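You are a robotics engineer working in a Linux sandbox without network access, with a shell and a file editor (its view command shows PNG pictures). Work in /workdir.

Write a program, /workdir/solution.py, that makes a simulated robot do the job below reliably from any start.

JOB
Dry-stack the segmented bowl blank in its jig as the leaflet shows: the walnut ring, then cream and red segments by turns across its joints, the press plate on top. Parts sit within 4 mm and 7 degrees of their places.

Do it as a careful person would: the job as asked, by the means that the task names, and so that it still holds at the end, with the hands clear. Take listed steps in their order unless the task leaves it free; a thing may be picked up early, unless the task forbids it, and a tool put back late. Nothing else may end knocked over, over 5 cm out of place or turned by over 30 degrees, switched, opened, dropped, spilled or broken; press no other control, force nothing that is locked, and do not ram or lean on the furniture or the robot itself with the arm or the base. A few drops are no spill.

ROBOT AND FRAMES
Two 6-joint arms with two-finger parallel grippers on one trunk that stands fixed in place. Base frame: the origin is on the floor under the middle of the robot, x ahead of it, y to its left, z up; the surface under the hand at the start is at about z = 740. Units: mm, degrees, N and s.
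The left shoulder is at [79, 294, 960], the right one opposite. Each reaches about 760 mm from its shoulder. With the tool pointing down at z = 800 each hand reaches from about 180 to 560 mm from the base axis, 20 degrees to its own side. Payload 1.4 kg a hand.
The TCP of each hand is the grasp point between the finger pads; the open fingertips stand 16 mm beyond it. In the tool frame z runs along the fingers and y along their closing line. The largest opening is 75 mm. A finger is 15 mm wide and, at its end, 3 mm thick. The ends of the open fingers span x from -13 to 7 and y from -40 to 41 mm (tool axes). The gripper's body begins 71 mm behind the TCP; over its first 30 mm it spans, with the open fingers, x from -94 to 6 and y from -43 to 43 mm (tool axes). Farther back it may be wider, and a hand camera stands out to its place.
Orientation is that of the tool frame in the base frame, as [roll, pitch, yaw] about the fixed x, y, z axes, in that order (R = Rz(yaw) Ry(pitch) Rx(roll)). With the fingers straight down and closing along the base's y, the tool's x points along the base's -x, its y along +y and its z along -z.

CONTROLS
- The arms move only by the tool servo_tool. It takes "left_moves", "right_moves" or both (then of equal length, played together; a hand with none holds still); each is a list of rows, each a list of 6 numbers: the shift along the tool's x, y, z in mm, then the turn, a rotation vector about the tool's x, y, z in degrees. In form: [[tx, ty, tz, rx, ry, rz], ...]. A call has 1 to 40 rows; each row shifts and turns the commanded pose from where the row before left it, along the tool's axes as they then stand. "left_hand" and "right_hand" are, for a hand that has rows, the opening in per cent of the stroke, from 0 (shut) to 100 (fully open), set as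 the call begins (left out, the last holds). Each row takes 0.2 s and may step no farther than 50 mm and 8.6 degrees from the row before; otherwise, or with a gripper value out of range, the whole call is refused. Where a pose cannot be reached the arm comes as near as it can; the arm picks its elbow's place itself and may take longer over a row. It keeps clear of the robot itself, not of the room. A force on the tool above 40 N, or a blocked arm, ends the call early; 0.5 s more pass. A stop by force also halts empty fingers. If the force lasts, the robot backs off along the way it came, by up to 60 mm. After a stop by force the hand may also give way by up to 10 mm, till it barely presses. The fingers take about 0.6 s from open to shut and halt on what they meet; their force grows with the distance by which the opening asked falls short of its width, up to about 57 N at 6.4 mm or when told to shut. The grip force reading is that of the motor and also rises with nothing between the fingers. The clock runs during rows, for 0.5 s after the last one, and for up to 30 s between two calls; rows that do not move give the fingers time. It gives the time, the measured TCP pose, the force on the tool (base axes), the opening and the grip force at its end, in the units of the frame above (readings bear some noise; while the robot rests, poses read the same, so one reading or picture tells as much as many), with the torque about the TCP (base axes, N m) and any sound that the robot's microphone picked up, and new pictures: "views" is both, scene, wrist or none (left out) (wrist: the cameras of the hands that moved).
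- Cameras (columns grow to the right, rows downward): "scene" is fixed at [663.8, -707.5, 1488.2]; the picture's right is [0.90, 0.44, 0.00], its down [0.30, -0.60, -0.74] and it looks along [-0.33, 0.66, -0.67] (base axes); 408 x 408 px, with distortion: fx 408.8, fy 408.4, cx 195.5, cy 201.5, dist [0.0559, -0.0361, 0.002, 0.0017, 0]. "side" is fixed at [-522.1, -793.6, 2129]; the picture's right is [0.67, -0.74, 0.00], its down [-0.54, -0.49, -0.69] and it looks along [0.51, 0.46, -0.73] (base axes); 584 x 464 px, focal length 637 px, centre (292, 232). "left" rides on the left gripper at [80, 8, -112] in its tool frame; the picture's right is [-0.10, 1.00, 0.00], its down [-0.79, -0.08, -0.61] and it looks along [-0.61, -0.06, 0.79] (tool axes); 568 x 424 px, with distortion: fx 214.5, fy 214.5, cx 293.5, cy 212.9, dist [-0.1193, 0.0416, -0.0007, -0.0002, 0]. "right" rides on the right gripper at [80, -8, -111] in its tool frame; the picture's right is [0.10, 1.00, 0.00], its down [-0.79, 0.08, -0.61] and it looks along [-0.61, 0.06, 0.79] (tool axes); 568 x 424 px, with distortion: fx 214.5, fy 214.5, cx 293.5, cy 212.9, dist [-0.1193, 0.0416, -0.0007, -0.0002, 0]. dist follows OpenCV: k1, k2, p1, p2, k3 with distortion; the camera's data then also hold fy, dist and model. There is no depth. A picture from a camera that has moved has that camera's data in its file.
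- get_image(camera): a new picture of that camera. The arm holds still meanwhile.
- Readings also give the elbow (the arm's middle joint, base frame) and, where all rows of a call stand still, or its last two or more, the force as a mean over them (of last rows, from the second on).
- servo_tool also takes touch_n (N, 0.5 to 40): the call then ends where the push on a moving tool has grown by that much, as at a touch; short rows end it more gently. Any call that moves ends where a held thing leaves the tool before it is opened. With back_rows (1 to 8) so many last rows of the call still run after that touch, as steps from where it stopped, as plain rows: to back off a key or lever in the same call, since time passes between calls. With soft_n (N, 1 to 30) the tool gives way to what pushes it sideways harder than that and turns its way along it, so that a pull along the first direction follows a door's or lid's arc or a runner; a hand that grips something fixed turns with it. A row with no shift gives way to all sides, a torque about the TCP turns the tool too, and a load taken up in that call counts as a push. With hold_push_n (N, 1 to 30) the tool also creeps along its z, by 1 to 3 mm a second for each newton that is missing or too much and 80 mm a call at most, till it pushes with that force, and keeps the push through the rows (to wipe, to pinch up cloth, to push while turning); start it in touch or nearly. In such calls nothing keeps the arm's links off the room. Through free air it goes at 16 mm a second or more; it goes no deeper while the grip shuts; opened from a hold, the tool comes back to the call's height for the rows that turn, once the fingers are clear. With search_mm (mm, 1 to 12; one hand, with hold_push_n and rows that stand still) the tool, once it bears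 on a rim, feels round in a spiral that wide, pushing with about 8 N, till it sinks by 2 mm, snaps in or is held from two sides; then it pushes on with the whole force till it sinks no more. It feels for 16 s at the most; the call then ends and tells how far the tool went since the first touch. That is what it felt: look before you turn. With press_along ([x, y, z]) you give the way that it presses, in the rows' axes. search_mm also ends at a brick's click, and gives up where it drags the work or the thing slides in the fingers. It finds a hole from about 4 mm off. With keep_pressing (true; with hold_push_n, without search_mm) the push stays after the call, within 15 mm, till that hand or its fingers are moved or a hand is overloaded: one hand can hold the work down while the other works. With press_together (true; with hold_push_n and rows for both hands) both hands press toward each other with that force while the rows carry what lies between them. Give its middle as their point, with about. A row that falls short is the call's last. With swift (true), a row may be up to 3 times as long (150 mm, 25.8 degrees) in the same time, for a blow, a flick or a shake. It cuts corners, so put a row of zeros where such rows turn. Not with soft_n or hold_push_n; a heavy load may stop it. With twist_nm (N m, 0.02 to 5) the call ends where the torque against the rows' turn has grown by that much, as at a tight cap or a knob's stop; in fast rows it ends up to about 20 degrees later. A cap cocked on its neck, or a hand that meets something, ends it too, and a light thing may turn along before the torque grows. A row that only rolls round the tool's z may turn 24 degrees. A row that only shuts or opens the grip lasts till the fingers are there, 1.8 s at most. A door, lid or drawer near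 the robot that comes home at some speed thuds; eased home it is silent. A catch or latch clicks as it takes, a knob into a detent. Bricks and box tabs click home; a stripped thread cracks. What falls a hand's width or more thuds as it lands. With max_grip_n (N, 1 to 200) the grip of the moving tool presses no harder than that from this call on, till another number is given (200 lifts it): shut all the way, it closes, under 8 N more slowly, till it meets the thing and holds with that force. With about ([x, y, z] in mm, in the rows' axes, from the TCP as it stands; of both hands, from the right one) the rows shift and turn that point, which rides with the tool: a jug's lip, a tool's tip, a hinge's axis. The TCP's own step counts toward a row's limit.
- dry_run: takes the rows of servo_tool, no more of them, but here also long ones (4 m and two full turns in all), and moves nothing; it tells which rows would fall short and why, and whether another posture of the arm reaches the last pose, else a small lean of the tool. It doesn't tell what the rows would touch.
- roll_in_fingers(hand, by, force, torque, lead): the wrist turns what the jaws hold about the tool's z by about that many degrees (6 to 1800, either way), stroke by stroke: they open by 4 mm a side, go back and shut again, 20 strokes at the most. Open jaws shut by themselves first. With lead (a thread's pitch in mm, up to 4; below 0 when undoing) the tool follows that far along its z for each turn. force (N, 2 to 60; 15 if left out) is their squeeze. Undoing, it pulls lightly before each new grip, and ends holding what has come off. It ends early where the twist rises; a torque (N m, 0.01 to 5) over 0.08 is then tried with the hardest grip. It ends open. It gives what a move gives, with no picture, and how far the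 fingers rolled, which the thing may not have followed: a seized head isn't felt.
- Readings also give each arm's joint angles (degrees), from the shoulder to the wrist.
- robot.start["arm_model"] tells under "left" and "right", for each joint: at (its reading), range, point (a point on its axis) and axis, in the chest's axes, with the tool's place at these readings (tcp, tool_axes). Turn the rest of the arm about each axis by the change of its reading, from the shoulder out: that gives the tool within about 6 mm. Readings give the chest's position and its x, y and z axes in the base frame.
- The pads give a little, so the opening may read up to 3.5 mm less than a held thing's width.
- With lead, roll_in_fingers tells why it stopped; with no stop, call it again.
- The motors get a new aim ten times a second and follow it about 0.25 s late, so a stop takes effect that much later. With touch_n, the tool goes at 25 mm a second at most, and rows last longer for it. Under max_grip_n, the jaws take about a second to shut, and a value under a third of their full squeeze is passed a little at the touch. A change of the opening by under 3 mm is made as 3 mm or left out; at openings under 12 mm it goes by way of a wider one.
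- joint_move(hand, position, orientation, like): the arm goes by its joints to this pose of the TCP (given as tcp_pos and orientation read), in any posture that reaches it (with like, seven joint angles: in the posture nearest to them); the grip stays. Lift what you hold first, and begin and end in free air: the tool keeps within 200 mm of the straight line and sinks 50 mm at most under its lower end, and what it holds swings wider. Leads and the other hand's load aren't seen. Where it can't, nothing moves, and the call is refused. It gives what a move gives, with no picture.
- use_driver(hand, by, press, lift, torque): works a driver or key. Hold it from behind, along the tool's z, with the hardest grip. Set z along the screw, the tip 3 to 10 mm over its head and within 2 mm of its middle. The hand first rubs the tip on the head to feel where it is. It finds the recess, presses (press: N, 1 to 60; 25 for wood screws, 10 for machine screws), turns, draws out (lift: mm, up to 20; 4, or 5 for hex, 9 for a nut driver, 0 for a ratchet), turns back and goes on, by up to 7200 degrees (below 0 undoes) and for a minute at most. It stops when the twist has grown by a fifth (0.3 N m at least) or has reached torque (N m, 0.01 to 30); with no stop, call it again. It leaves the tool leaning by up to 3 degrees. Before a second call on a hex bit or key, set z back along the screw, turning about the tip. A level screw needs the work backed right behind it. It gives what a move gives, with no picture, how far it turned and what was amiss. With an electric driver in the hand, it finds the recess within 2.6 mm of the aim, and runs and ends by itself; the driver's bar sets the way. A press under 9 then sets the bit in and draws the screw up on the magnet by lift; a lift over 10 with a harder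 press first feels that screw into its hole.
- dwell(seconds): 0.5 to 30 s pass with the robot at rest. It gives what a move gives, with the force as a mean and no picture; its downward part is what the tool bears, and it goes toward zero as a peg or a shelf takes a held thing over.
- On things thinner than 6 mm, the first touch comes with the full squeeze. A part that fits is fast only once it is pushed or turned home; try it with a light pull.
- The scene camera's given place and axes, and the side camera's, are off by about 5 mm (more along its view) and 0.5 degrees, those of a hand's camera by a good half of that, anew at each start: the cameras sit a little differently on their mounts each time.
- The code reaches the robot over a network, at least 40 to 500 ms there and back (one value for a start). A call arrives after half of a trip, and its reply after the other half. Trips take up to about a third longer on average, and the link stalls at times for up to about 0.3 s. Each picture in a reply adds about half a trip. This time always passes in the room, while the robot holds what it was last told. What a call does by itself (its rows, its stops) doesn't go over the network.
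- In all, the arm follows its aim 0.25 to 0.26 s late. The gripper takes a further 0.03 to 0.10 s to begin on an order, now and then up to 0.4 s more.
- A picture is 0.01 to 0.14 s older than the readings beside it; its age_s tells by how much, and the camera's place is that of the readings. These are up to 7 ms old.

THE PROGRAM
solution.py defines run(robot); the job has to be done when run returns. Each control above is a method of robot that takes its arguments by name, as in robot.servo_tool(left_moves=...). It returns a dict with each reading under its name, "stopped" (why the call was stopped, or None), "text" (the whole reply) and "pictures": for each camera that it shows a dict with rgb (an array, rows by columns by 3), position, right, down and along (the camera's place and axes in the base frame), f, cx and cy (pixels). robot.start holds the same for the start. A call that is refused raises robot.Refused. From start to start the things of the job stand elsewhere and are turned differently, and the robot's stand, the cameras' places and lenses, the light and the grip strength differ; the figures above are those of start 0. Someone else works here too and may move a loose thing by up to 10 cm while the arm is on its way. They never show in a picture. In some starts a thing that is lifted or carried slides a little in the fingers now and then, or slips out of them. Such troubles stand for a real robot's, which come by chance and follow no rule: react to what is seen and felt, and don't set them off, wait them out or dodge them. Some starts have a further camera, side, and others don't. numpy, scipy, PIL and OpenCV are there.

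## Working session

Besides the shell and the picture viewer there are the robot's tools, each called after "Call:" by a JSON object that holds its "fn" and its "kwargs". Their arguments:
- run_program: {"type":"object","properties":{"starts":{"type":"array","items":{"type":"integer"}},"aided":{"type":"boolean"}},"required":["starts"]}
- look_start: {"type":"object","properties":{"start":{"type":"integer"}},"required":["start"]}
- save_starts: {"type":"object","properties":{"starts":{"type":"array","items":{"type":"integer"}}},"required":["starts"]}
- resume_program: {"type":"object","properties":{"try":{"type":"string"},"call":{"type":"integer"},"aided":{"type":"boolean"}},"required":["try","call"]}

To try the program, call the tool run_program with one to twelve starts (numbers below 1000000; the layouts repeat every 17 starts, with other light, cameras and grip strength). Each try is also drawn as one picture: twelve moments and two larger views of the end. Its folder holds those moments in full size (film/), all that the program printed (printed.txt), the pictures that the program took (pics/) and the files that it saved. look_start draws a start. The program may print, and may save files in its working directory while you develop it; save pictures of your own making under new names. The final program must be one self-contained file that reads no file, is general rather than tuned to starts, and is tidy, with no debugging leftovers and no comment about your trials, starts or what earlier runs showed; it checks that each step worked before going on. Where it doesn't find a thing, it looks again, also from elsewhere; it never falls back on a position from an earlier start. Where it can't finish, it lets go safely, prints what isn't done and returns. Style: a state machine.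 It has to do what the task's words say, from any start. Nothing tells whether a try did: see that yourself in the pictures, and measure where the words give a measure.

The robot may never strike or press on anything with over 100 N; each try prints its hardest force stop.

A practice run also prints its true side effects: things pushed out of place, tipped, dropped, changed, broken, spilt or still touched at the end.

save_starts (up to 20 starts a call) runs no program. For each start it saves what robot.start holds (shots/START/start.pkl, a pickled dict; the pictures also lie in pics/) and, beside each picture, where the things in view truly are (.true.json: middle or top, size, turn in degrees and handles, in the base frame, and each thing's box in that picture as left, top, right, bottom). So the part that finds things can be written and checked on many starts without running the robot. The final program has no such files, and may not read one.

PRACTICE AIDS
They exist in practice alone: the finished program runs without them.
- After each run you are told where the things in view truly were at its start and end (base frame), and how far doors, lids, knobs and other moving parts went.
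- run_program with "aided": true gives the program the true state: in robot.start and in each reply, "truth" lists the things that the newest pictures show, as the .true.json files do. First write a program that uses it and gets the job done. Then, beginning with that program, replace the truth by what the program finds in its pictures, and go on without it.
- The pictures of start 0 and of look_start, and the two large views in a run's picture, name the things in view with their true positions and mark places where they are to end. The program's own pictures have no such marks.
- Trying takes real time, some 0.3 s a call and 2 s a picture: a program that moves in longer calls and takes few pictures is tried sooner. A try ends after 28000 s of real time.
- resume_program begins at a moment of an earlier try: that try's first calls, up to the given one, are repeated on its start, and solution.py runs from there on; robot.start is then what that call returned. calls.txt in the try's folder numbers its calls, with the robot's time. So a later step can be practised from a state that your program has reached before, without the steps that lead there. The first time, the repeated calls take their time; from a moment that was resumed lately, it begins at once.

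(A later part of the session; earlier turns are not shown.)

```bash
cd /workdir && cat src/25_finding.py
```

```text
# ---------------------------------------------------------- finding things

class Thing:
    def __init__(self, kind, pose, merit=0.0, shape=None):
        self.kind, self.pose, self.merit = kind, pose, merit
        self.shape = shape or SHAPES[kind]

    @property
    def position(self):
        return self.pose[:3, 3]

    @property
    def tilt(self):
        return angle_between(self.pose[:3, 2], Z)

    @property
    def corners(self):
        return carry(self.pose, self.shape.corners)

    def distance(self, points):
        return self.shape.distance(carry(inverse(self.pose), points))

    def gap(self, point):
        """The level distance from its middle to a point."""
        return np.hypot(*(self.position - point)[:2])


def silhouette(view, solids):
    mask = np.zeros(view.unobstructed.shape, np.uint8)
    for corners in solids:
        if ((corners - view.eye) @ view.pose[:3, 2]).min() > 10:
            cv2.fillConvexPoly(mask, cv2.convexHull((16 * view.project(corners)).astype(np.int32)), 1, shift=4)
    return mask


def resting_turns():
    """The ways in which a segment may lie: flat, propped on something, or upright."""
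    rests = [np.eye(4), turn(90 * X), turn(-90 * X), turn(90 * X) @ turn(112.5 * Z)]
    rests += [turn(tilt * direction(axis)) for tilt in (17, 30) for axis in range(0, 360, 45)]
    return np.array([turn(yaw * Z) @ rest for rest in rests for yaw in range(0, 360, 10)])


RESTING_TURNS = resting_turns()
LIES_FLAT = RESTING_TURNS[:, 2, 2] > 0.999
COMPASS = np.array([direction(angle)[:2] for angle in range(0, 360, 15)])
SEGMENT_FACES = np.array([[3, 2, 1, 0], [4, 5, 6, 7], [0, 1, 5, 4], [1, 2, 6, 5], [2, 3, 7, 6], [3, 0, 4, 7]])
DOUBTFUL, CONVINCING, FAIR, SURE = 0.53, 0.6, 0.68, 0.8


def distinct(poses, count, apart=22):
    """The first few poses that differ from all before them."""
    chosen = []
    for pose in poses:
        if len(chosen) < count and all(np.linalg.norm(step_between(other, pose)) > apart for other in chosen):
            chosen.append(pose)
    return chosen


def patches(mask):
    """The separate patches of a mask that are large enough to be of a segment."""
    count, labels, stats, _ = cv2.connectedComponentsWithStats(
        cv2.morphologyEx(mask.astype(np.uint8), cv2.MORPH_OPEN, disc(3)), connectivity=4)
    return [(labels == label).astype(np.uint8) for label in range(1, count)
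            if 100 < stats[label, cv2.CC_STAT_AREA] < 20000]


def matching_poses(view, patch, corners, height):
    """The resting poses in which the outline of these corners best matches that of the patch."""
    rays = view.rays[patch > cv2.erode(patch, disc(1))]
    sight = unit(unit(rays).mean(0))
    centre = view.eye + sight * (height - view.eye[2]) / sight[2]
    across = unit(np.cross(sight, view.pose[:3, 1]))
    screen = np.array([across, np.cross(sight, across)])

    def extents(lines):
        flat = lines @ screen.T * (np.linalg.norm(centre - view.eye) / (lines @ sight))[..., None]
        return (flat @ COMPASS.T).max(-2)

    miss = extents(rays) - extents(centre + corners - view.eye)
    offsets = 2 * miss @ COMPASS / len(COMPASS)
    miss -= offsets @ COMPASS.T
    cost = np.hypot(miss.std(1), 0.35 * miss.mean(1)) - 0.5 * LIES_FLAT
    lines = centre + offsets @ screen - view.eye
    places = view.eye + lines * (height - view.eye[2]) / lines[:, 2:]
    return distinct([shift(places[best]) @ RESTING_TURNS[best] for best in np.argsort(cost)[:60]
                     if cost[best] < min(3.2, cost.min() + 1.2)], 5)


def face_normals(faces):
    return unit(np.cross(faces[..., 2, :] - faces[..., 0, :], faces[..., 3, :] - faces[..., 1, :]))


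def resting_corners(kind):
    return np.einsum('bij,cj->bci', RESTING_TURNS[:, :3, :3], SHAPES[kind].corners)


def poses_by_outline(view, kind, patch, height):
    return matching_poses(view, patch, resting_corners(kind), height)


def poses_by_top(view, kind, patch, height):
    """Takes each plain region of the patch for a segment's upper face."""
    faces = resting_corners(kind)[:, SEGMENT_FACES]
    tops = faces[np.arange(len(faces)), face_normals(faces)[..., 2].argmax(1)]
    plain = view.smooth('edges', 0.8) @ [1, 0, 1] < 0.4
    return [pose for region in patches(patch & plain)
            for pose in matching_poses(view, cv2.dilate(region, disc(2)), tops, height)]


def poses_by_sweep(view, kind, patch, height):
    """The poses of a flat segment, anywhere on the patch, whose top best matches the picture's edges."""
    rays = view.rays[cv2.erode(patch, disc(3)) > 0]
    places = view.eye + rays * (height + THICKNESS / 2 - view.eye[2]) / rays[:, 2:]
    centres = np.unique((places / 3).round(), axis=0) * [3, 3, 0] + height * Z
    if not 0 < len(centres) < 700:
        return []
    shape, turns = SHAPES[kind], RESTING_TURNS[LIES_FLAT]
    upper = shape.points[:, 2] > THICKNESS / 2 - 0.1
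    points, tangents = (np.einsum('bij,pj->bpi', turns[:, :3, :3], v[upper]) for v in (shape.points, shape.tangents))
    middle = centres.mean(0) + points
    x, y = np.moveaxis(unit(view.project(middle + tangents) - view.project(middle)), -1, 0)
    tensor = sample(view.smooth('edges', 1.6), view.project(centres[:, None, None] + points))
    score = np.einsum('cbpk,bpk->cb', tensor, np.dstack([y * y - 0.25, -x * y, x * x - 0.25]))
    ranking = zip(*np.unravel_index(np.argsort(-score, axis=None)[:80], score.shape))
    return distinct([shift(centres[c]) @ turns[b] for c, b in ranking], 4)


def top_up(pose):
    """A segment is the same either way up."""
    return pose if pose[2, 2] >= 0 else pose @ turn(180 * Y)


def judge(view, kind, fit, others):
    """The part as fitted, with a merit for how well its edges and its colour explain the picture."""
    if kind == 'plate':
        return judge_plate(view, fit)
    segment = Thing(kind, top_up(fit.pose))
    faces = segment.corners[SEGMENT_FACES]
    top, body = (silhouette(view, [part]) for part in (faces[face_normals(faces)[:, 2].argmax()], segment.corners))
    in_front = [thing.corners for thing in others if thing.kind == kind or thing.position[2] > segment.position[2] + 6]
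    open_to_view = view.unobstructed & (silhouette(view, in_front) == 0)
    inside = (3 * cv2.erode(top, disc(1)) + cv2.erode(body, disc(1))) * open_to_view
    around = (cv2.dilate(body, disc(4)) > cv2.dilate(body, disc(1))) & open_to_view
    if inside.sum() > 40 and around.any():
        tint = view.tints[kind]
        colour = ramp(np.average(tint, weights=inside), 0.2, 0.92) - 0.3 * tint[around].mean()
        sunk = view.table - segment.corners[:, 2].min()
        segment.merit = fit.support * colour - 0.07 * ramp(segment.tilt, 4, 10) - 0.3 * ramp(sunk, 6, 14)
    return segment


def lie_doubt(pose, level, height):
    """How far a segment may be off this pose; one that seems to lie flat is taken to."""
    tilt = 0.7 if pose[2, 2] > 0.997 else 5.0
    return spread(level, level, height, tilt, tilt, 6)


def try_pose(view, kind, pose, known):
    sight = (pose[:3, 3] - view.eye) / (pose[2, 3] - view.eye[2])
    doubt = lie_doubt(pose, 2, 1)
    doubt[:3, :3] += 6 ** 2 * np.outer(sight, sight)
    return judge(view, kind, locate(view, SHAPES[kind], pose, doubt, known), known)


def guess_segments(view, kind, known, heights, near=None):
    """Every fair reading of the patches of one colour as segments, but for the known things."""
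    mask = (view.tints[kind] > 0.5) & view.workplace
    mask &= cv2.dilate(silhouette(view, [thing.corners for thing in known if thing.kind == kind]), disc(2)) == 0
    if near is not None:
        mask &= silhouette(view, [near + box((-45, -45, -15), (45, 45, 15))]) > 0
    guesses = []
    for patch in patches(mask):
        patch = cv2.dilate(patch, disc(3)) & mask
        for method, height in itertools.product((poses_by_outline, poses_by_top, poses_by_sweep), heights):
            if cv2.erode(patch, disc(3)).sum() > 20:
                tried = [try_pose(view, kind, pose, known) for pose in method(view, kind, patch, height)]
                guesses += [guess for guess in tried if guess.merit > CONVINCING]
                explained = silhouette(view, [guess.corners for guess in tried if guess.merit > SURE])
                patch = patch & (cv2.dilate(explained, disc(2)) == 0)
    return [guess for guess in guesses if near is None or guess.gap(near) < 30]


def cross_check(views, guess, known):
    """The guess refined by all the views that show its place well; its merit is their mean."""
    pose, doubt, merits = guess.pose, lie_doubt(guess.pose, 4, 4), []
    for view in sorted(views, key=lambda view: np.linalg.norm(view.eye - guess.position)):
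        if len(merits) < 4 and view.shows_all(guess.corners):
            fit = locate(view, guess.shape, pose, doubt, known)
            merits.append(judge(view, guess.kind, fit, known).merit)
            if merits[-1] > CONVINCING:
                pose, doubt = fit.pose, fit.covariance + lie_doubt(pose, 4, 4) / 9
    return Thing(guess.kind, pose, np.maximum([guess.merit, *merits], 0.35).mean())


def find_segments(views, kind, known, heights):
    """The segments of one kind that the views agree on, the surest first."""
    guesses = [guess for view in views for guess in guess_segments(view, kind, known, heights)]
    guesses.sort(key=lambda guess: -guess.merit)
    poses, found = distinct([guess.pose for guess in guesses], 60, 16), []
    guesses = [guess for guess in guesses if any(guess.pose is pose for pose in poses)]
    for segment in sorted((cross_check(views, guess, known) for guess in guesses), key=lambda found: -found.merit):
        if segment.merit > CONVINCING and all(other.distance(segment.position) > 7.5 for other in [*known, *found]):
            found.append(segment)
    return found


def confirm(views, kind, pose, doubt, others, handicap=0.0):
    """The part drawn onto the nearest edges of these views; its merit is their mean."""
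    fits = [refine(view, SHAPES[kind], pose, pose, doubt, others) for view in views]
    merits = np.array([judge(view, kind, fit, others).merit for view, fit in zip(views, fits)])
    step = np.average([step_between(pose, fit.pose) for fit in fits], 0, merits ** 4 + 1e-6)
    return Thing(kind, top_up(moved(pose, step)), merits.mean() - handicap)


def best_of(guesses):
    return max(guesses, key=lambda guess: guess.merit)


def in_axes_of(pose, covariance):
    """A covariance given in the pose's axes, in those of the base."""
    axes = np.kron(np.eye(2), pose[:3, :3])
    return axes @ covariance @ axes.T


SLIDES = np.array([[x, 0, z, 0, swing, 0] for x in range(-12, 13) for z in range(-6, 11) for swing in range(-6, 7, 3)])


def find_in_fingers(view, kind, hold, others):
    """The fit of a held part: as it was gripped or, if that explains the picture poorly, slid and swung."""
    shape, gripped = SHAPES[kind], view.tool @ hold
    doubt = in_axes_of(view.tool, spread(1.2, 0.7, 1.2, 0.6, 1.2, 0.6))
    firm = locate(view, shape, gripped, doubt, others)
    if firm.support > 0.92 or firm.count < FEWEST_PIECES:
        return firm, False

    def oddness(pose):
        return np.linalg.norm(step_between(gripped, pose) / [6, 6, 6, 12, 12, 12])

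    seeds, steps = [], SLIDES @ np.kron(np.eye(2), view.tool[:3, :3].T)
    for swing in (0, -15, 15):
        pose = moved(gripped, np.r_[0, 0, 0, swing * view.tool[:3, 1]])
        outline = Outline(view, shape, pose, others)
        if outline.count >= FEWEST_PIECES:
            score = outline.match(view, steps, 0.8) - 0.03 * np.linalg.norm(SLIDES[:, :3], axis=1) / 6
            seeds += distinct((moved(pose, steps[best]) for best in np.argsort(-score)[:60]), 5, 5)
    fits = [refine(view, shape, seed, seed, 4 * doubt, others) for seed in seeds]
    slid = max(fits, key=lambda fit: fit.support * min(fit.count / firm.count, 1) - 0.05 * oddness(fit.pose))
    has_slid = slid.support * min(slid.count / firm.count, 1) > firm.support + 0.07 + 0.04 * oddness(slid.pose)
    return (slid, True) if has_slid else (firm, False)


KERNEL = CELL * np.dstack(np.meshgrid(*[np.arange(-36, 37)] * 2, indexing='ij'))
KERNEL_RADIUS = np.linalg.norm(KERNEL, axis=-1)


def ring_mean(layer, seen, inner, outer, weights=1.0):
    """For each cell, the layer's mean on a ring about it; what isn't seen counts for a little against."""
    ring = (KERNEL_RADIUS >= inner) & (KERNEL_RADIUS <= outer)
    total, share = (cv2.filter2D(image.astype(np.float32), -1, (kernel / ring.sum()).astype(np.float32),
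                                 borderType=cv2.BORDER_CONSTANT)
                    for image, kernel in ((layer * seen, ring * weights), (seen, ring)))
    return total / (share + 0.25)


def peaks(score, count=3):
    for _ in range(count):
        place = GRID[np.unravel_index(score.argmax(), score.shape)]
        yield place
        score = np.where(np.linalg.norm(GRID - place, axis=-1) < 40, score.min(), score)


def find_jig(view, last=None, load=()):
    """The fit of the jig, anywhere or round its last pose and turned nearly as it was; `load` rides on it."""
    floor, yaw = view.table + JIG_HEIGHT, 0.0 if last is None else heading(last[:3, 0])
    fence, seen = view.overhead(view.tints['fence'], floor + FENCE_HEIGHT)
    white, _ = view.overhead(view.tints['white'], floor)
    score = ring_mean(fence, seen, 57, 72) + ring_mean(white, seen, 72, 84) - ring_mean(white, seen, 92, 106)
    if load:
        score -= 10 * (np.linalg.norm(GRID - last[:2, 3], axis=-1) > 125)
    fits = []
    for place, extra in itertools.product(peaks(score), (0, -15, 15)):
        pose = shift([*place, floor]) @ turn((yaw + extra) * Z)
        others = [Thing(thing.kind, pose @ thing.pose) for thing in load]
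        doubt = spread(6, 6, 2, 0.6, 0.6, 6) if load else spread(8, 8, 8, 3, 3, 6)
        fits.append(locate(view, SHAPES['jig'], pose, doubt, others))
    best = max(fits, key=lambda fit: fit.support * min(fit.count, 90))
    if best.support < 0.75 or best.count < 45:
        return None
    best.pose = best.pose @ turn(-45 * round(step_between(turn(yaw * Z), best.pose)[5] / 45) * Z)
    return best


def judge_plate(view, fit):
    top = view.project(carry(fit.pose, np.array([42 * direction(a) + PLATE_HEIGHT * Z for a in range(0, 360, 10)])))
    shown = view.shows(top)
    wood = np.maximum(view.tints['plate'], view.tints['table'])
    colour = sample(wood, top)[shown].mean() if fit.count > 30 and shown.any() else 0.0
    return Thing('plate', fit.pose, fit.support * ramp(colour, 0.0, 0.5))


def find_plates(views):
    """The plate, found by its round edge, as a list of one or none."""
    guesses = []
    for view in views:
        height = view.table + TRAY_HEIGHT
        light, seen = view.overhead(cv2.GaussianBlur(view.image.mean(-1), (0, 0), 1), height + PLATE_HEIGHT)
        slope = np.dstack(np.gradient(light))
        slope /= np.linalg.norm(slope, axis=-1, keepdims=True) + 0.04
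        score = -sum(ring_mean(slope[..., k], seen, 56, 64, unit(KERNEL)[..., k]) for k in (0, 1))
        for place in peaks(score):
            fit = locate(view, SHAPES['plate'], shift([*place, height]), spread(5, 5, 5, 2, 2, 0.1))
            guesses.append((judge_plate(view, fit), fit.count))
    plate = max(guesses, key=lambda guess: guess[0].merit * min(guess[1], 80))[0]
    return [plate] if plate.merit > CONVINCING else []


class Ground:
    """A map of the trays, and of how much level room there is at each place on them or on the table."""

    def __init__(self, views, table):
        self.table = table
        grey, bare = (self.vote(views, tint, height) for tint, height in (('tray', TRAY_HEIGHT), ('table', 0)))
        for operation, radius in ((cv2.MORPH_OPEN, 1), (cv2.MORPH_CLOSE, 12), (cv2.MORPH_OPEN, 14)):
            grey = cv2.morphologyEx(grey, operation, disc(radius))
        trays = np.zeros_like(grey)
        for contour in cv2.findContours(grey, cv2.RETR_EXTERNAL, cv2.CHAIN_APPROX_SIMPLE)[0]:
            cv2.fillConvexPoly(trays, cv2.boxPoints(cv2.minAreaRect(contour)).round().astype(np.int32), 1)
        self.tray = cv2.dilate(trays, disc(2))
        levels = (cv2.medianBlur(bare, 5) * (1 - self.tray), cv2.erode(trays, disc(1)))
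        self.room = CELL * np.max([cv2.distanceTransform(level, cv2.DIST_L2, 5) for level in levels], axis=0)

    def vote(self, views, tint, height):
        votes = 0.0
        for view in views:
            layer, seen = view.overhead(view.tints[tint], self.table + height)
            votes += seen * (layer - 0.5) / (np.sum((GRID - view.eye[:2]) ** 2, -1) + 200 ** 2) ** 2
        return (votes > 0).astype(np.uint8)

    def distance(self, points):
        cells = ((points[..., :2] - WORKPLACE[0]) / CELL).round().astype(int).clip(0, np.array(self.tray.shape) - 1)
        return points[..., 2] - self.table - TRAY_HEIGHT * self.tray[cells[..., 0], cells[..., 1]]
```

```bash
cd /workdir && cat src/40_arm.py hook.py
```

```text
# -------------------------------------------------------------------- arms

class Mishap(Exception):
    """A step did not go as planned."""


SAFE_HEIGHT = JIG_HEIGHT + PIN_HEIGHT + 11
STRAIGHT_ELBOW = 13.7
LOWEST_JOINTS = np.array([-145.0, -85, 20, -87, 4, -117])
HIGHEST_JOINTS = np.array([170.0, 115, 172, 87, 176, 117])
BODY_MARGIN = 4.0
HAND_CORNERS = hand_corners(45)
NOTHING = np.zeros((0, 3))


class Arm:
    """One arm, steered joint by joint against its friction. Its poses are calibrated ones."""

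    SAG = np.array([0, 0.16, 0.2, 0, 0, 0])
    FRICTION = np.array([0.38, 0.35, 0.75, 0.7, 0.75, 0.64])
    BREAKAWAY = np.array([0.6, 0.8, 0.8, 0.7, 0.95, 0.8])
    SHOULDER_DRAG = np.array([0, 0.0024, 0, 0, 0, 0])  # added to both for each mm of reach
    NUDGE_GAIN = np.array([0.3, 0.43, 0.4, 0.39, 0.4, 0.34])
    NUDGE_SCATTER = np.array([0.16, 0.2, 0.25, 0.1, 0.07, 0.07])

    def __init__(self, robot, name):
        self.robot, self.name = robot, name
        self.side = 1 if name == 'left' else -1
        self.table = NOMINAL_TABLE
        self.take(robot.start)
        self.aim = self.q
        self.stickiness = np.zeros((6, 2))
        picture = robot.start['pictures'][name]
        self.lens = Lens(picture)
        camera = shift(picture['position'])
        camera[:3, :3] = Rotation.from_matrix(np.array([picture[k] for k in ('right', 'down', 'along')]).T).as_matrix()
        self.calibration = Calibration(self.side, inverse(forward(self.side, self.q)) @ camera)

    def take(self, reply):
        pose = shift(reply[self.name + '_tcp_pos'])
        pose[:3, :3] = Rotation.from_euler('xyz', reply[self.name + '_orientation'], degrees=True).as_matrix()
        self.q = backward(self.side, pose)
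        self.opening, self.squeeze = reply[self.name + '_gripper_width'], reply[self.name + '_finger_force']

    @property
    def pose(self):
        return self.calibration.tool(self.q)

    @property
    def drag(self):
        return self.SHOULDER_DRAG * np.hypot(*(self.pose[:3, 3] - arm_base(self.side))[:2])

    def look(self):
        picture = self.robot.get_image(camera=self.name)['pictures'][self.name]
        return View(picture['rgb'], self.lens, self.pose, self.calibration.mount, self.opening, self.table)

    def anchor(self):
        """Sets the commanded pose to where the arm is, so that it is known again."""
        self.aim = self.q
        pose = forward(self.side, self.q)
        try:
            self.take(self.robot.joint_move(
                hand=self.name, position=pose[:3, 3].tolist(), like=np.insert(self.q, 2, 0).tolist(),
                orientation=Rotation.from_matrix(pose[:3, :3]).as_euler('xyz', degrees=True).tolist()))
        except self.robot.Refused:
            pass

    def send(self, rows, **options):
        reply = self.robot.servo_tool(**{self.name + '_moves': rows}, **options)
        self.take(reply)
        if reply['stopped'] or 'out of reach' in reply['text']:
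            self.anchor()
            raise Mishap(f"the {self.name} arm was stopped: {reply['stopped'] or 'out of reach'}")

    def play(self, path):
        """Commands these joint angles one after the other."""
        rows = []
        for goal in np.clip(path - self.SAG, LOWEST_JOINTS, HIGHEST_JOINTS):
            step = step_between(forward(self.side, self.aim), forward(self.side, goal))
            count = int(max(np.linalg.norm(step[:3]) / 42, np.linalg.norm(step[3:]) / 8)) + 1
            for q in np.linspace(self.aim, goal, count + 1)[1:]:
                row = inverse(forward(self.side, self.aim)) @ forward(self.side, q)
                rows.append(step_between(np.eye(4), row).tolist())
                self.aim = q
        for first in range(0, len(rows), 40):
            self.send(rows[first:first + 40])
        if np.abs(self.q - self.aim).max() > 6:
            self.anchor()
            raise Mishap(f'the {self.name} arm did not get where it was sent')

    def follow(self, poses):
        """Goes through the poses, each joint's aim leading it by as much as friction holds it back."""
        path = np.vstack([self.q, self.calibration.joints(np.array(poses))])
        lead = (self.FRICTION + self.drag) * np.clip(np.diff(path, axis=0) * len(poses) / 0.3, -1, 1)
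        ahead = path[1:] + lead
        self.play(np.vstack([ahead, ahead[-1], ahead[-1], path[-1]]))

    def glide(self, goal, pace=12.0):
        """Goes straight to the goal, by `pace` mm a row."""
        step = step_between(self.pose, goal)
        count = int(max(np.linalg.norm(step[:3]) / pace, np.linalg.norm(step[3:]) / 4)) + 1
        self.follow([moved(self.pose, step * k / count) for k in range(1, count + 1)])

    def settle(self, goal, level=0.7, height=1.2):
        """Nudges the joints till the hand is within these tolerances; returns the step that is left."""
        weights = 1 / np.array([level, level, height, 1.0, 1.0, 1.5])
        for _ in range(7):
            miss = step_between(self.pose, goal)
            if np.hypot(*miss[:2]) < level and abs(miss[2]) < height and np.linalg.norm(miss[3:]) < 2:
                break
            self.nudge(self.best_nudge(self.calibration.jacobian(self.q) * weights[:, None], miss * weights))
        return step_between(self.pose, goal)

    def best_nudge(self, jacobian, miss):
        """The joint change that is expected to leave the least miss; each joint that moves adds scatter."""
        choices = []
        for used in list(itertools.product((0, 1), repeat=6))[1:]:
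            columns = jacobian * used
            change = np.linalg.solve(columns.T @ columns + 0.5 * np.eye(6), columns.T @ miss)
            change /= max(1, np.abs(change).max() / 1.2)
            scatter = np.sum(columns ** 2 * (self.NUDGE_SCATTER ** 2 + (0.15 * change) ** 2))
            choices.append((np.sum((columns @ change - miss) ** 2) + scatter, change))
        return min(choices, key=lambda choice: choice[0])[1]

    def nudge(self, change):
        """A short pull beyond friction moves a joint by less than a steady one can."""
        start, sign = self.q, np.sign(change)
        way = (np.arange(6), (change > 0).astype(int))
        pull = sign * (self.BREAKAWAY + self.drag + self.stickiness[way]) + change / self.NUDGE_GAIN
        self.play(np.array([start + pull, start + change]))
        gained = self.q - start
        lacking = np.where(np.abs(gained) < 0.06, 0.15 * sign ** 2, 0.3 * sign * (change - gained) / self.NUDGE_GAIN)
        self.stickiness[way] = np.clip(self.stickiness[way] + lacking.clip(-0.2, 0.2), -0.4, 0.6)

    def lifted(self, pose, load=NOTHING):
        """The pose raised till hand and load clear everything on the table, clear of the robot and in reach."""
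        lowest = carry(pose, np.vstack([HAND_CORNERS, load]))[:, 2].min()
        pose = shift(max(self.table + SAFE_HEIGHT - lowest, 0) * Z) @ pose
        for _ in range(20):
            q = self.calibration.joints(pose)
            if self.body_room(q, self.opening) < 6:
                pose = shift(3 * X) @ pose
            elif q[2] < 28:
                pose = shift(-3 * direction(-self.side * q[0])) @ pose
            else:
                break
        return pose

    def travel(self, goal, load=NOTHING):
        """Goes to the goal, or to above it, at a safe height."""
        goal = self.lifted(goal, load)
        if np.linalg.norm(step_between(self.pose, goal) / [8, 8, 8, 3, 3, 3]) < 1.5:
            return
        if self.lifted(self.pose, load)[2, 3] > self.pose[2, 3] + 6:
            self.glide(self.lifted(self.pose, load))
        end = self.calibration.joints(goal)
        ends = np.array([self.pose[:3, 3], goal[:3, 3]]) - arm_base(self.side)
        nearest = min(240, *np.hypot(ends[:, 0], ends[:, 1]))
        count = int(max(np.linalg.norm(ends[1] - ends[0]) / 22, np.abs(end - self.q).max() / 5.5)) + 2
        poses = []
        for share in np.sin(np.linspace(0, np.pi / 2, count + 1)[1:]) ** 2:
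            pose = self.calibration.tool(self.q + share * (end - self.q))
            place = ends[0] + share * (ends[1] - ends[0])
            place[:2] *= max(1, nearest / np.hypot(*place[:2]))
            pose[:3, 3] = arm_base(self.side) + place
            poses.append(self.lifted(pose, load))
        self.follow(poses)

    def spread_fingers(self, width, rows=3):
        self.send([[0.0] * 6] * rows, **{self.name + '_hand': min(100.0, 100 * width / STROKE)}, max_grip_n=40)

    def body_room(self, q, opening):
        """How much nearer to the robot the hand may come at these joint angles, both as read and truly."""
        poses = np.array([forward(self.side, q), self.calibration.tool(q)])
        return body_distance(carry(poses, hand_corners(opening))).min((0, -1)) - BODY_MARGIN

    def strain(self, poses, opening, leeway=0):
        """How near these poses take the arm to its joints' ends and to the robot; infinite where too near.

        The straighter the elbow, the more the hand's height scatters.
        """
        q = self.calibration.joints(poses)
        room = np.c_[np.minimum(q - LOWEST_JOINTS, HIGHEST_JOINTS - q) - 4, np.full(len(q), 99.0)] + leeway
        close = (room.min(1) > 0) & (poses[:, 0, 3] < 380)
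        room[close, 6] = self.body_room(q[close], opening) + leeway
        strain = ramp(room, np.array([8] * 6 + [15]), 0) ** 2 @ ([1] * 6 + [4])
        return np.where(room.min(1) > 0, strain + (38 / (q[:, 2] - STRAIGHT_ELBOW)) ** 3, np.inf)

    def vantage(self, point, height, roll=0.0, lean=0.0):
        """A pose at that height over the point, or as near to it as the arm reaches."""
        offset = point - arm_base(self.side)
        yaw, reach = heading(offset), np.hypot(*offset[:2])
        level = arm_base(self.side) * [1, 1, 0] + (self.table + height) * Z
        radii = sorted(np.arange(200, 600, 10), key=lambda radius: abs(radius - reach))
        poses = np.array([hand_pose(level + radius * direction(yaw), yaw, lean, roll) for radius in radii])
        return poses[(self.strain(poses, STROKE, leeway=-4) < 8).argmax()]

    def look_down_on(self, point, roll):
        """A view from straight above the point, with the hand and its shadow to one side."""
        aside = 60 * direction(heading(point - arm_base(self.side)) + roll)
        self.travel(self.vantage(point + aside, 135, roll))
        return self.look()

    def park(self):
        self.travel(hand_pose(arm_base(self.side) + 250 * direction(25 * self.side) + 20 * Z, 25 * self.side))


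# ======================= development only
import pickle, time as _time
np.set_printoptions(precision=1, suppress=True, linewidth=200)
LOG = []
KIND = {'walnut segment': 'walnut', 'maple segment': 'cream', 'padauk segment': 'red', 'ring jig': 'jig'}
class Recorder:
    def __init__(s, robot):
        s.robot, s.start, s.Refused, s.n, s.truth, s.t, s.state = robot, robot.start, robot.Refused, 0, None, 0, ''
    def __getattr__(s, name):
        def call(**kw):
            s.n += 1
            r = getattr(s.robot, name)(**kw)
            s.t = r.get('time_s', s.t)
            if name == 'get_image':
                s.truth = r.get('truth'); s.rgb = r['pictures'][kw['camera']]['rgb']
            else:
                LOG.append(dict(type='call', n=s.n, name=name, state=s.state, kw=kw, r={k: v for k, v in r.items() if k not in ('pictures', 'truth')}))
            return r
        return call
def _truth_of(rec, kind, pos):
    c = [t for t in rec.truth or [] if KIND.get(t['name']) == kind]
    return min(c, key=lambda t: np.linalg.norm(t['centre'] - pos)) if c else None
def _belief(job):
    return dict(jig=job.site.jig and job.site.jig.pose.copy(), parts=[(p.kind, p.pose.copy()) for p in job.site.parts], hold=job.hold,
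                part=job.site.parts.index(job.move.part) if job.move and job.move.part in job.site.parts else None,
                goal=job.move and job.move.goal())
def _worst(job):
    S = job.site; out = []
    for p in S.parts:
        if S.on_jig(p):
            m = min((step_between(pl, inverse(S.jig.pose) @ p.pose) for pl in STEPS[p.kind]), key=lambda m: np.linalg.norm(m[:3]))
            out.append([np.hypot(*m[:2]), abs(m[2]), np.hypot(*m[3:5]), abs(m[5]) * (p.kind != 'plate')])
    return np.max(out, 0) if out else None
def run(robot):
    rec = Recorder(robot); job = Job(rec)
    look = Arm.look
    def logged_look(arm):
        v = look(arm)
        LOG.append(dict(type='view', n=rec.n, state=rec.state, arm=arm.name, q=arm.q, opening=arm.opening, truth=rec.truth, tool=v.tool, mount=arm.calibration.mount,
                        table=arm.table, jpg=cv2.imencode('.png', rec.rgb)[1], before=_belief(job)))
        return v
    Arm.look = logged_look
    def wrap(name):
        f = getattr(job, name)
        def state():
            rec.state = name; m0 = job.move
            try: return f()
            finally:
                LOG.append(dict(type='state', name=name, n=rec.n, t=rec.t, after=_belief(job)))
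                m = job.move; s = ''
                if name == 'plan' and m and m is not m0:
                    s = f"{m.part.kind} {m.part.position} tilt {m.part.tilt:.0f} {m.arm.name} cost {m.cost:.1f} lean {angle_between(m.grip[:3,2],-Z):.0f} -> {'jig' if m.in_jig else 'spot'} {m.end[:3,3]}"
                if name == 'survey': s = f"{[(k, sum(p.kind == k for p in job.site.parts)) for k in STEPS]} merit {min([p.merit for p in job.site.parts] or [0]):.2f}"
                if name == 'verify': s = f"{job.step} worst {_worst(job)}"
                if name == 'inspect' and m.in_jig: s = f"miss {step_between(np.eye(4), inverse(job.site.jig.pose @ m.end) @ m.part.pose)[[0,1,2,5]]}"
                if s or name not in ('approach', 'grip', 'carry', 'release', 'fit_segment', 'plan', 'inspect'): print(f'[{rec.n} {rec.t:.0f}s {_time.process_time():.0f}c] {name} {s}', flush=True)
        state.__name__ = name
        setattr(job, name, state)
    for name in ('calibrate survey plan approach grip carry fit_segment fit_plate set_aside release inspect recover draw_jig verify finish').split():
        if hasattr(job, name): wrap(name)
    for name in ('take_aim', 'track_jig', 'look_at_jig'):
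        def wrap2(name, f):
            def g(*a):
                try: return f(*a)
                finally: LOG.append(dict(type=name, n=rec.n, after=_belief(job)))
            setattr(job, name, g)
        wrap2(name, getattr(job, name))
    job.MOST_MOVES = DEV_MOVES or job.MOST_MOVES; job.MOST_MISHAPS = DEV_MISHAPS or job.MOST_MISHAPS
    try: job.run()
    except Exception:
        import traceback; print(traceback.format_exc())
    finally:
        pickle.dump(dict(log=LOG, cal={a.name: (a.calibration.values, a.calibration.given_mount) for a in job.arms},
                         start={k: v for k, v in robot.start.items()}), open('log.pkl', 'wb'))
        print(' ' * 3000)
```

```bash
cd /workdir && cat src/50_planning.py
```

```text
# ---------------------------------------------------------------- planning

FINGER_ROOM = 7.0
WAY_INTO_RING = 12 * Y + 22 * Z
AWKWARD, DETOUR, HOPELESS = 4.0, 4.0, 25.0  # costs
LOWER_RADIUS, UPPER_RADIUS = 45.9, 53.5
JIG_NEAREST, JIG_FARTHEST, JIG_LEFT_OFF = 305.0, 455.0, 32.0


def ring_places(radius, height, angles):
    return [turn((angle - 90) * Z) @ shift([0, radius, height + THICKNESS / 2]) for angle in angles]


# The leaflet's steps, each with its places in the jig's frame.
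STEPS = {'walnut': ring_places(LOWER_RADIUS, 0, np.arange(0, 360, 45)),
         'cream': ring_places(UPPER_RADIUS, THICKNESS, np.arange(22.5, 360, 90)),
         'red': ring_places(UPPER_RADIUS, THICKNESS, np.arange(67.5, 360, 90)),
         'plate': [shift(2 * THICKNESS * Z)]}


def finger_sections(heights, spacing):
    """Points of a finger's gripping face, as x, z and the finger's thickness there."""
    points = []
    for z in heights:
        back, thick = (np.interp(-z, -FINGER[:, 0], FINGER[:, k]) for k in (1, 2))
        for share in np.linspace(0, 1, int((FINGER_FRONT - back) / spacing) + 2):
            points.append([back + share * (FINGER_FRONT - back), z, thick * (1 + share) / 2])
    return np.array(points)


FINGERTIP = finger_sections(np.arange(TIP, -10, -1), 1.0) @ [[1, 0, 0], [0, 0, 1], [0, 0, 0]]
FINGER_POINTS = np.vstack([finger_sections(np.arange(TIP, -6, -3.5), 7), finger_sections(np.arange(-10, -60, -8), 12)])
BODY_POINTS = np.vstack([CAMERA, *PALM, list(itertools.product(np.linspace(-95, 8, 9), np.linspace(-45, 45, 8), [-52]))])


def hand_points(width):
    """Points of the hand's surface, with the fingers both shut on this width and open."""
    x, z, thick = FINGER_POINTS.T
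    return np.vstack([BODY_POINTS, *(np.c_[x, side * y, z] for side in (1, -1)
                                     for y in (width / 2 + 0 * x, width / 2 + FINGER_ROOM + thick))])


def upright(part):
    return part.kind in LENGTHS and part.tilt > 55


def upright_frame(part):
    """For a segment that stands on a narrow face: its y is across the broad faces and its z is up."""
    up = unit(part.pose[2, :3] * [1, 1, 0])
    frame = np.eye(4)
    frame[:3, :3] = np.array([np.cross(Z, up), Z, up]).T
    return frame


SEGMENT_DEPTHS = {14.5: 0.0, 10.8: 0.7, 7.5: 2.5}  # with their costs
SEGMENT_SLIDES = [0, -4, 4, -9, 9]
SPINS = [turn(yaw * Z) for yaw in range(0, 180, 20)]


class Grips:
    """Ways to hold a part: poses of the tool in the part's frame, and how awkward each is.

    Only a square grip holds a part truly enough to put it in the jig.
    """

    def __init__(self, tools, costs, width, square=False):
        self.tools, self.costs, self.width, self.square = np.array(tools), np.array(costs), width, square

    @classmethod
    def of(cls, part, whim=0):
        """Across a segment, or from any side on the knob or pin of something round."""
        if part.kind not in LENGTHS:
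            depth = 20.0 if part.kind == 'plate' else 12.0
            return cls.across(part, SPINS, WIDTHS[part.kind], {depth: 0}, [0], whim, True)
        if upright(part):
            return cls.across(part, [upright_frame(part)], THICKNESS, SEGMENT_DEPTHS, SEGMENT_SLIDES, whim)
        return cls.across(part, [np.eye(4)], WIDTHS[part.kind], SEGMENT_DEPTHS, SEGMENT_SLIDES, whim, True)

    @classmethod
    def rough(cls, part, whim):
        """For a segment that is hard to get at: on its two sharp corners, aslant, or from one side."""
        frame, width = (upright_frame(part), THICKNESS) if upright(part) else (np.eye(4), WIDTHS[part.kind])
        yield cls.across(part, [shift((WIDTHS[part.kind] / 2 - 3) * Y) @ turn(90 * Z)] if not upright(part)
                         else [frame @ turn(90 * Z)], LENGTHS[part.kind], SEGMENT_DEPTHS, [0], whim)
        for axis, angle, extra in ((Z, 30, 16), (X, 12, 3)):
            frames = [frame @ turn(side * angle * axis) for side in (1, -1)]
            yield cls.across(part, frames, width + extra, SEGMENT_DEPTHS, SEGMENT_SLIDES[:3], whim)

    @classmethod
    def across(cls, part, frames, width, depths, slides, whim, square=False):
        """The fingers close along a frame's y, with their tips at various depths below the top."""
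        top = (part.shape.corners @ unit(np.sum(frames, 0)[:3, 2])).max()
        tools, costs = [], []
        for frame, side, lean, depth in itertools.product(frames, (0, 180), range(-30, 41, 10), depths):
            tool = turn(side * Z) @ turn(-lean * Y) @ FINGERS_DOWN
            x, _, z = carry(tool, FINGERTIP).T
            touching = x[z < z.min() + min(depth, 12)]
            middle = (touching.min() + touching.max()) / 2
            tools += [frame @ shift([slide - middle, 0, top - depth - z.min()]) @ tool for slide in slides]
            costs += [(lean / 18) ** 2 + depths[depth] + (slide / 6) ** 2 for slide in slides]
        return cls(tools, costs + min(whim, 4) * np.random.default_rng(whim).random(len(costs)), width, square)

    def grazing(self):
        """A cost for how far each grip lowers the camera, which then sees the jig poorly."""
        return (np.minimum(self.tools[:, 2, 0], 0) / 0.2) ** 2


class Site:
    """What is known of the table: the jig, the parts and the ground."""

    def __init__(self, arms):
        self.arms = arms
        self.jig = self.ground = None
        self.parts = []

    def others(self, part):
        return [thing for thing in [self.jig, *self.parts] if thing is not part]

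    def on_jig(self, part):
        return self.jig.gap(part.position) < JIG_RADIUS + 15 and part.corners[:, 2].max() > self.jig.position[2] + 8

    def load(self):
        """What lies on the jig, in the jig's frame."""
        return [Thing(part.kind, inverse(self.jig.pose) @ part.pose) for part in self.parts if self.on_jig(part)]

    def find_loose(self, views):
        """The parts that the views show besides the known ones, no more of a kind than there are."""
        known, table, found = self.others(None), self.ground.table, []
        heights = table + np.array([17, 37, 56] if self.parts else [17, 37])
        for kind in filter(self.missing, STEPS):
            seen = find_plates(views) if kind == 'plate' else find_segments(views, kind, known, heights)
            found += seen[:self.missing(kind)]
        for part in found:
            if part.tilt < 4 and not self.on_jig(part):
                part.pose = shift(-self.ground.distance(part.position) * Z - part.shape.corners[:, 2].min() * Z) @ part.pose
        return found

    def move_jig(self, pose):
        for part in [part for part in self.parts if self.on_jig(part)]:
            part.pose = pose @ inverse(self.jig.pose) @ part.pose
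        self.jig = Thing('jig', pose)

    def track_jig(self, view):
        """The fit of the jig where it stood, or else round there. Under the upper ring its fence tells no yaw."""
        level = shift([*self.jig.position[:2], view.table + JIG_HEIGHT]) @ turn(heading(self.jig.pose[:3, 0]) * Z)
        yaw_doubt = 0.05 if any(part.position[2] > THICKNESS for part in self.load()) else 1.0
        fit = locate(view, self.jig.shape, level, spread(2.5, 2.5, 1.2, 0.4, 0.4, yaw_doubt), self.others(self.jig))
        if fit.support < 0.7:
            fit = find_jig(view, level, self.load())
        if fit:
            self.move_jig(fit.pose)
        return fit

    def levelled(self, part):
        """The pose of a segment that lies flat on the jig or on the lower ring, with its true height; else None."""
        pose = inverse(self.jig.pose) @ part.pose
        for height in (0.5 * THICKNESS, 1.5 * THICKNESS):
            if part.kind in LENGTHS and self.on_jig(part) and part.tilt < 6 and abs(pose[2, 3] - height) < 4.5:
                return self.jig.pose @ shift([*pose[:2, 3], height]) @ turn(heading(pose[:3, 0]) * Z)
        return None

    def measure(self, views, part, anyhow=True):
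        """The best reading of a known part: first where it should be, then near there, then lying anyhow."""
        kind, others, level = part.kind, self.others(part), self.levelled(part)
        if kind == 'plate':
            pose, doubts, enough = part.pose, [spread(4, 4, 2.5, 1.5, 1.5, 0.1)], -1
        elif level is None:
            pose, doubts, enough = part.pose, [lie_doubt(part.pose, 4, 2)], SURE
        else:
            pose, doubts, enough = level, [spread(off, off, 0.4, 0.4, 0.4, 1.6 * off) for off in (1.3, 4)], FAIR
        guesses = [confirm(views, kind, pose, doubts[0], others)]
        if guesses[0].merit < SURE or level is None:
            guesses += [confirm(views, kind, locate(view, part.shape, pose, doubt, others).pose, doubts[0], others,
                                0.05 * (rank + (level is not None))) for view in views for rank, doubt in enumerate(doubts)]
        if anyhow and best_of(guesses).merit < enough:
            seeds = [seed for view in views for seed in guess_segments(view, kind, others, [pose[2, 3]], part.position)]
            guesses += [confirm(views, kind, seed.pose, lie_doubt(seed.pose, 2, 2), others, 0.1) for seed in seeds]
        return best_of(guesses)

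    def shows(self, view, part):
        """Whether the view shows enough of a part to judge it by."""
        return (view.shows(view.project(part.corners)).mean() > 0.8
                and Outline(view, part.shape, part.pose, self.others(part)).count > 11)

    def exposed(self):
        """The parts on the jig that nothing covers."""
        return [part for part in self.parts if self.on_jig(part) and not any(
            other.position[2] > part.position[2] + 6 and other.gap(part.position) < other.shape.radius + 5
            for other in self.parts)]

    def missing(self, kind):
        return len(STEPS[kind]) - sum(part.kind == kind for part in self.parts)

    def find_seated(self, views):
        """Looks for missing parts in the empty places."""
        for kind, places in self.progress()[1].items():
            for part in (Thing(kind, self.jig.pose @ place) for place in places if self.missing(kind)):
                showing = [view for view in views if self.shows(view, part)]
                if showing and all(other.distance(part.position) > 7.5 for other in self.parts):
                    part = self.measure(showing, part, anyhow=False)
                    self.parts += [part] * (part.merit > FAIR and self.in_a_place(part))

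    def out_of_reach(self, place):
        """How far a jig at this place is from where the hands work well all round it."""
        reach = min(np.hypot(*(place - arm_base(arm.side))[:2]) for arm in self.arms)
        return max(reach - JIG_FARTHEST, JIG_NEAREST - place[0], 0)

    def way_for_jig(self, excess):
        """The shift over free ground that leaves the least excess; None where there is little to gain."""
        def free(way):
            rim = here + way + (JIG_RADIUS + 2) * np.c_[COMPASS, 0 * COMPASS[:, 0]]
            return (np.ptp(self.ground.distance(rim)) < 1
                    and all(part.gap(here + way) > JIG_RADIUS + part.shape.radius for part in loose))

        here, loose = self.jig.position, [part for part in self.parts if not self.on_jig(part)]
        ways = [way for angle in range(0, 360, 10)
                for way in itertools.takewhile(free, np.outer(range(15, 141, 5), direction(angle)))
                if excess(here + way) < excess(here) - 10]
        return min(ways, key=lambda way: excess(here + way) + 0.3 * np.linalg.norm(way), default=None)

    def sits(self, part, place):
        miss = step_between(place, inverse(self.jig.pose) @ part.pose)
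        turned = miss[3:5] if part.kind == 'plate' else miss[3:]
        return np.hypot(*miss[:2]) < 2.8 and abs(miss[2]) < 3.5 and np.linalg.norm(turned) < 5

    def in_a_place(self, part):
        return any(self.sits(part, place) for place in STEPS[part.kind])

    def progress(self):
        """The parts that sit in their places on sound footing, and the empty places of each step."""
        seated, empty, gaps = [], {}, []
        for kind, places in STEPS.items():
            empty[kind] = []
            for place in places:
                part = next((part for part in self.parts if part.kind == kind and self.sits(part, place)), None)
                reach = 70 if kind == 'plate' else 30
                if part and not any(gap[2] < place[2, 3] - 5 and np.hypot(*(gap - place[:3, 3])[:2]) < reach
                                    for gap in gaps):
                    seated.append(part)
                else:
                    empty[kind].append(place)
                    gaps.append(place[:3, 3])
        return seated, {kind: places for kind, places in empty.items() if places}

    def next_step(self):
        return next(iter(self.progress()[1]), None)

    def clearance(self, tools, width, obstacles):
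        points = carry(tools, hand_points(width))
        room = self.ground.distance(points)
        for thing in obstacles:
            low, high = thing.corners.min(0) - 6, thing.corners.max(0) + 6
            near = np.all((points > low) & (points < high), -1)
            if near.any():
                room[near] = np.minimum(room[near], thing.distance(points[near]))
        return room.min(1)

    def effort(self, pose, grips, obstacles, way_in=25 * Z, least_room=0.8, leeway=0):
        """For each arm and grip, how hard it is to hold the part at this pose; infinite where it can't be."""
        tools, opening = pose @ grips.tools, grips.width + 2 * FINGER_ROOM
        effort = np.array([0.7 * arm.strain(tools, opening, leeway)
                           + 0.3 * arm.strain(shift(way_in) @ tools, opening, leeway) for arm in self.arms])
        reached = (effort < HOPELESS).any(0)
        if reached.any():
            near = [thing for thing in obstacles if thing.gap(pose[:3, 3]) < 150 + thing.shape.radius]
            room = self.clearance(tools[reached], grips.width, near)
            effort[:, reached] += np.where(room > least_room, 2 * ramp(room, 4, 0) ** 2, np.inf)
        return np.where(effort < HOPELESS, effort, np.inf)

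    def free_spots(self, part, count=10):
        """Level places with room for the part and the fingers, nearest to its way to the jig first."""
        need = 8 + part.shape.radius
        free = self.ground.room > need
        for thing in self.others(part):
            free &= np.linalg.norm(GRID - thing.position[:2], axis=-1) > need + 4 + min(thing.shape.radius, JIG_RADIUS)
        places = GRID[free & (GRID[..., 0] > 245)]
        reach = np.max([np.linalg.norm(places - arm_base(arm.side)[:2], axis=1) for arm in self.arms], axis=0)
        detour = sum(np.linalg.norm(places - thing.position[:2], axis=1) for thing in (part, self.jig))
        spots = []
        for place in places[np.argsort(detour + 3 * np.maximum(reach, 440))]:
            if all(np.hypot(*(place - spot[:2])) > 40 for spot in spots):
                spots.append(np.r_[place, -self.ground.distance(np.r_[place, 0])])
                if len(spots) == count:
                    break
        return spots


def set_down_poses(part, spot):
    """Poses in which to let go of the part there; an upright one is tilted so far that it falls flat."""
    turns = [turn(tilt * X) @ inverse(upright_frame(part)) for tilt in (55, -55)] if upright(part) else [np.eye(4)]
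    rise = [(3 if upright(part) else 0) - carry(pose, part.shape.corners)[:, 2].min() for pose in turns]
    return [shift(spot + up * Z) @ turn(yaw * Z) @ pose for pose, up in zip(turns, rise) for yaw in range(0, 360, 30)]


class Options:
    """Poses that a part might have, with the effort for each pose, arm and grip."""

    def __init__(self, site, grips, poses, efforts, in_jig=False):
        self.site, self.grips, self.poses, self.efforts, self.in_jig = site, grips, poses, np.array(efforts), in_jig
        self.least = (self.efforts + grips.costs).min()

    @classmethod
    def as_it_lies(cls, site, part, grips):
        obstacles = site.others(part)
        return cls(site, grips, [part.pose], [site.effort(part.pose, grips, obstacles)])

    @classmethod
    def in_place(cls, site, kind, place, grips, obstacles):
        """A segment in its place, or the plate turned in any way."""
        poses = [site.jig.pose @ place @ spin for spin in (SPINS if kind == 'plate' else SPINS[:1])]
        efforts = [site.effort(pose, grips, obstacles, pose[:3, :3] @ WAY_INTO_RING) for pose in poses]
        return cls(site, grips, poses, efforts + grips.grazing(), in_jig=True)

    @classmethod
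    def on_table(cls, site, part, grips, fallback):
        """The part at free spots, the first ones preferred; failing these, at the fallback pose."""
        choices = [(pose, 0.1 * rank) for rank, spot in enumerate(site.free_spots(part))
                   for pose in set_down_poses(part, spot)] + [(fallback, HOPELESS)]
        efforts = [cost + site.effort(pose, grips, site.others(part)) for pose, cost in choices]
        return cls(site, grips, [pose for pose, _ in choices], efforts)


class Move:
    """The easiest way to take a part from where it lies to one of the poses offered."""

    def __init__(self, part, start, end):
        total = start.efforts[0] + end.efforts.min(0) + start.grips.costs
        arm, grip = np.unravel_index(total.argmin(), total.shape)
        self.part, self.origin, self.site, self.cost = part, part.pose, start.site, total.min()
        self.arm, self.grip, self.width = self.site.arms[arm], start.grips.tools[grip], start.grips.width
        self.aim_at(end, end.efforts[:, arm, grip].argmin())

    def aim_at(self, options, choice):
        self.choice, self.in_jig = choice, options.in_jig
        self.end = (inverse(self.site.jig.pose) if self.in_jig else np.eye(4)) @ options.poses[choice]

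    def goal(self, offset=0 * Z):
        """The part's pose at its end, or off it: along its place's axes in the jig, else along the base's."""
        return self.site.jig.pose @ self.end @ shift(offset) if self.in_jig else shift(offset) @ self.end


def ways_to_take(site, part, whim):
    """The usual grips or, where these are much harder, rough ones."""
    usual = Options.as_it_lies(site, part, Grips.of(part, whim))
    if usual.least < AWKWARD or part.kind not in LENGTHS:
        return usual
    ways = [usual] + [Options.as_it_lies(site, part, grips) for grips in Grips.rough(part, whim)]
    return min(ways, key=lambda way: way.least + DETOUR * (way is not usual))


def move_aside(site, part, start, place=None):
    """A move to a free spot, and the cost of going on from there to the place."""
    spots = Options.on_table(site, part, start.grips, part.pose)
    onward = np.zeros(len(spots.poses))
    if place:
        onward = (spots.efforts + place.efforts.min(0) + start.grips.costs).min((1, 2))
    spots.efforts += onward[:, None, None]
    move = Move(part, start, spots)
    return move, onward[move.choice]


def possible_moves(site, whim):
    """Moves that bring the job on, the best first. `whim` varies the choice of grips after a failure."""
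    seated, empty = site.progress()
    kind, places = next(iter(empty.items()))
    loose = [part for part in site.parts if part not in seated]
    strays = sorted((part for part in loose if site.on_jig(part)), key=lambda part: -part.position[2])
    wanted = strays or [part for part in loose if part.kind == kind]
    starts = {part: ways_to_take(site, part, whim) for part in wanted}
    ready = [part for part in wanted if part.kind == kind and len(strays) < 2 and starts[part].grips.square]
    if ready:
        obstacles = [thing for thing in site.others(None) if thing not in strays]
        ends = [Options.in_place(site, kind, place, starts[ready[0]].grips, obstacles) for place in places]
        moves = [[Move(part, starts[part], end) for end in ends] for part in ready]
        costs = np.array([[move.cost for move in row] for row in moves])
        relayed = np.array([[starts[part].least + end.least + DETOUR for end in ends] for part in ready])
        apart = [3.0 * all(part.gap(end.poses[0][:3, 3]) > 45 for part in seated) for end in ends]
        pairs = zip(*linear_sum_assignment(np.minimum(costs, relayed).clip(0, 99)))
        for i, j in sorted(pairs, key=lambda pair: min(costs[pair], relayed[pair]) + apart[pair[1]]):
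            if relayed[i, j] < costs[i, j]:
                relay, onward = move_aside(site, ready[i], starts[ready[i]], ends[j])
                if onward < costs[i, j] - DETOUR / 2:
                    yield relay
            yield moves[i][j]
    for part in wanted:
        if part in strays or part not in ready:
            yield move_aside(site, part, starts[part])[0]
```

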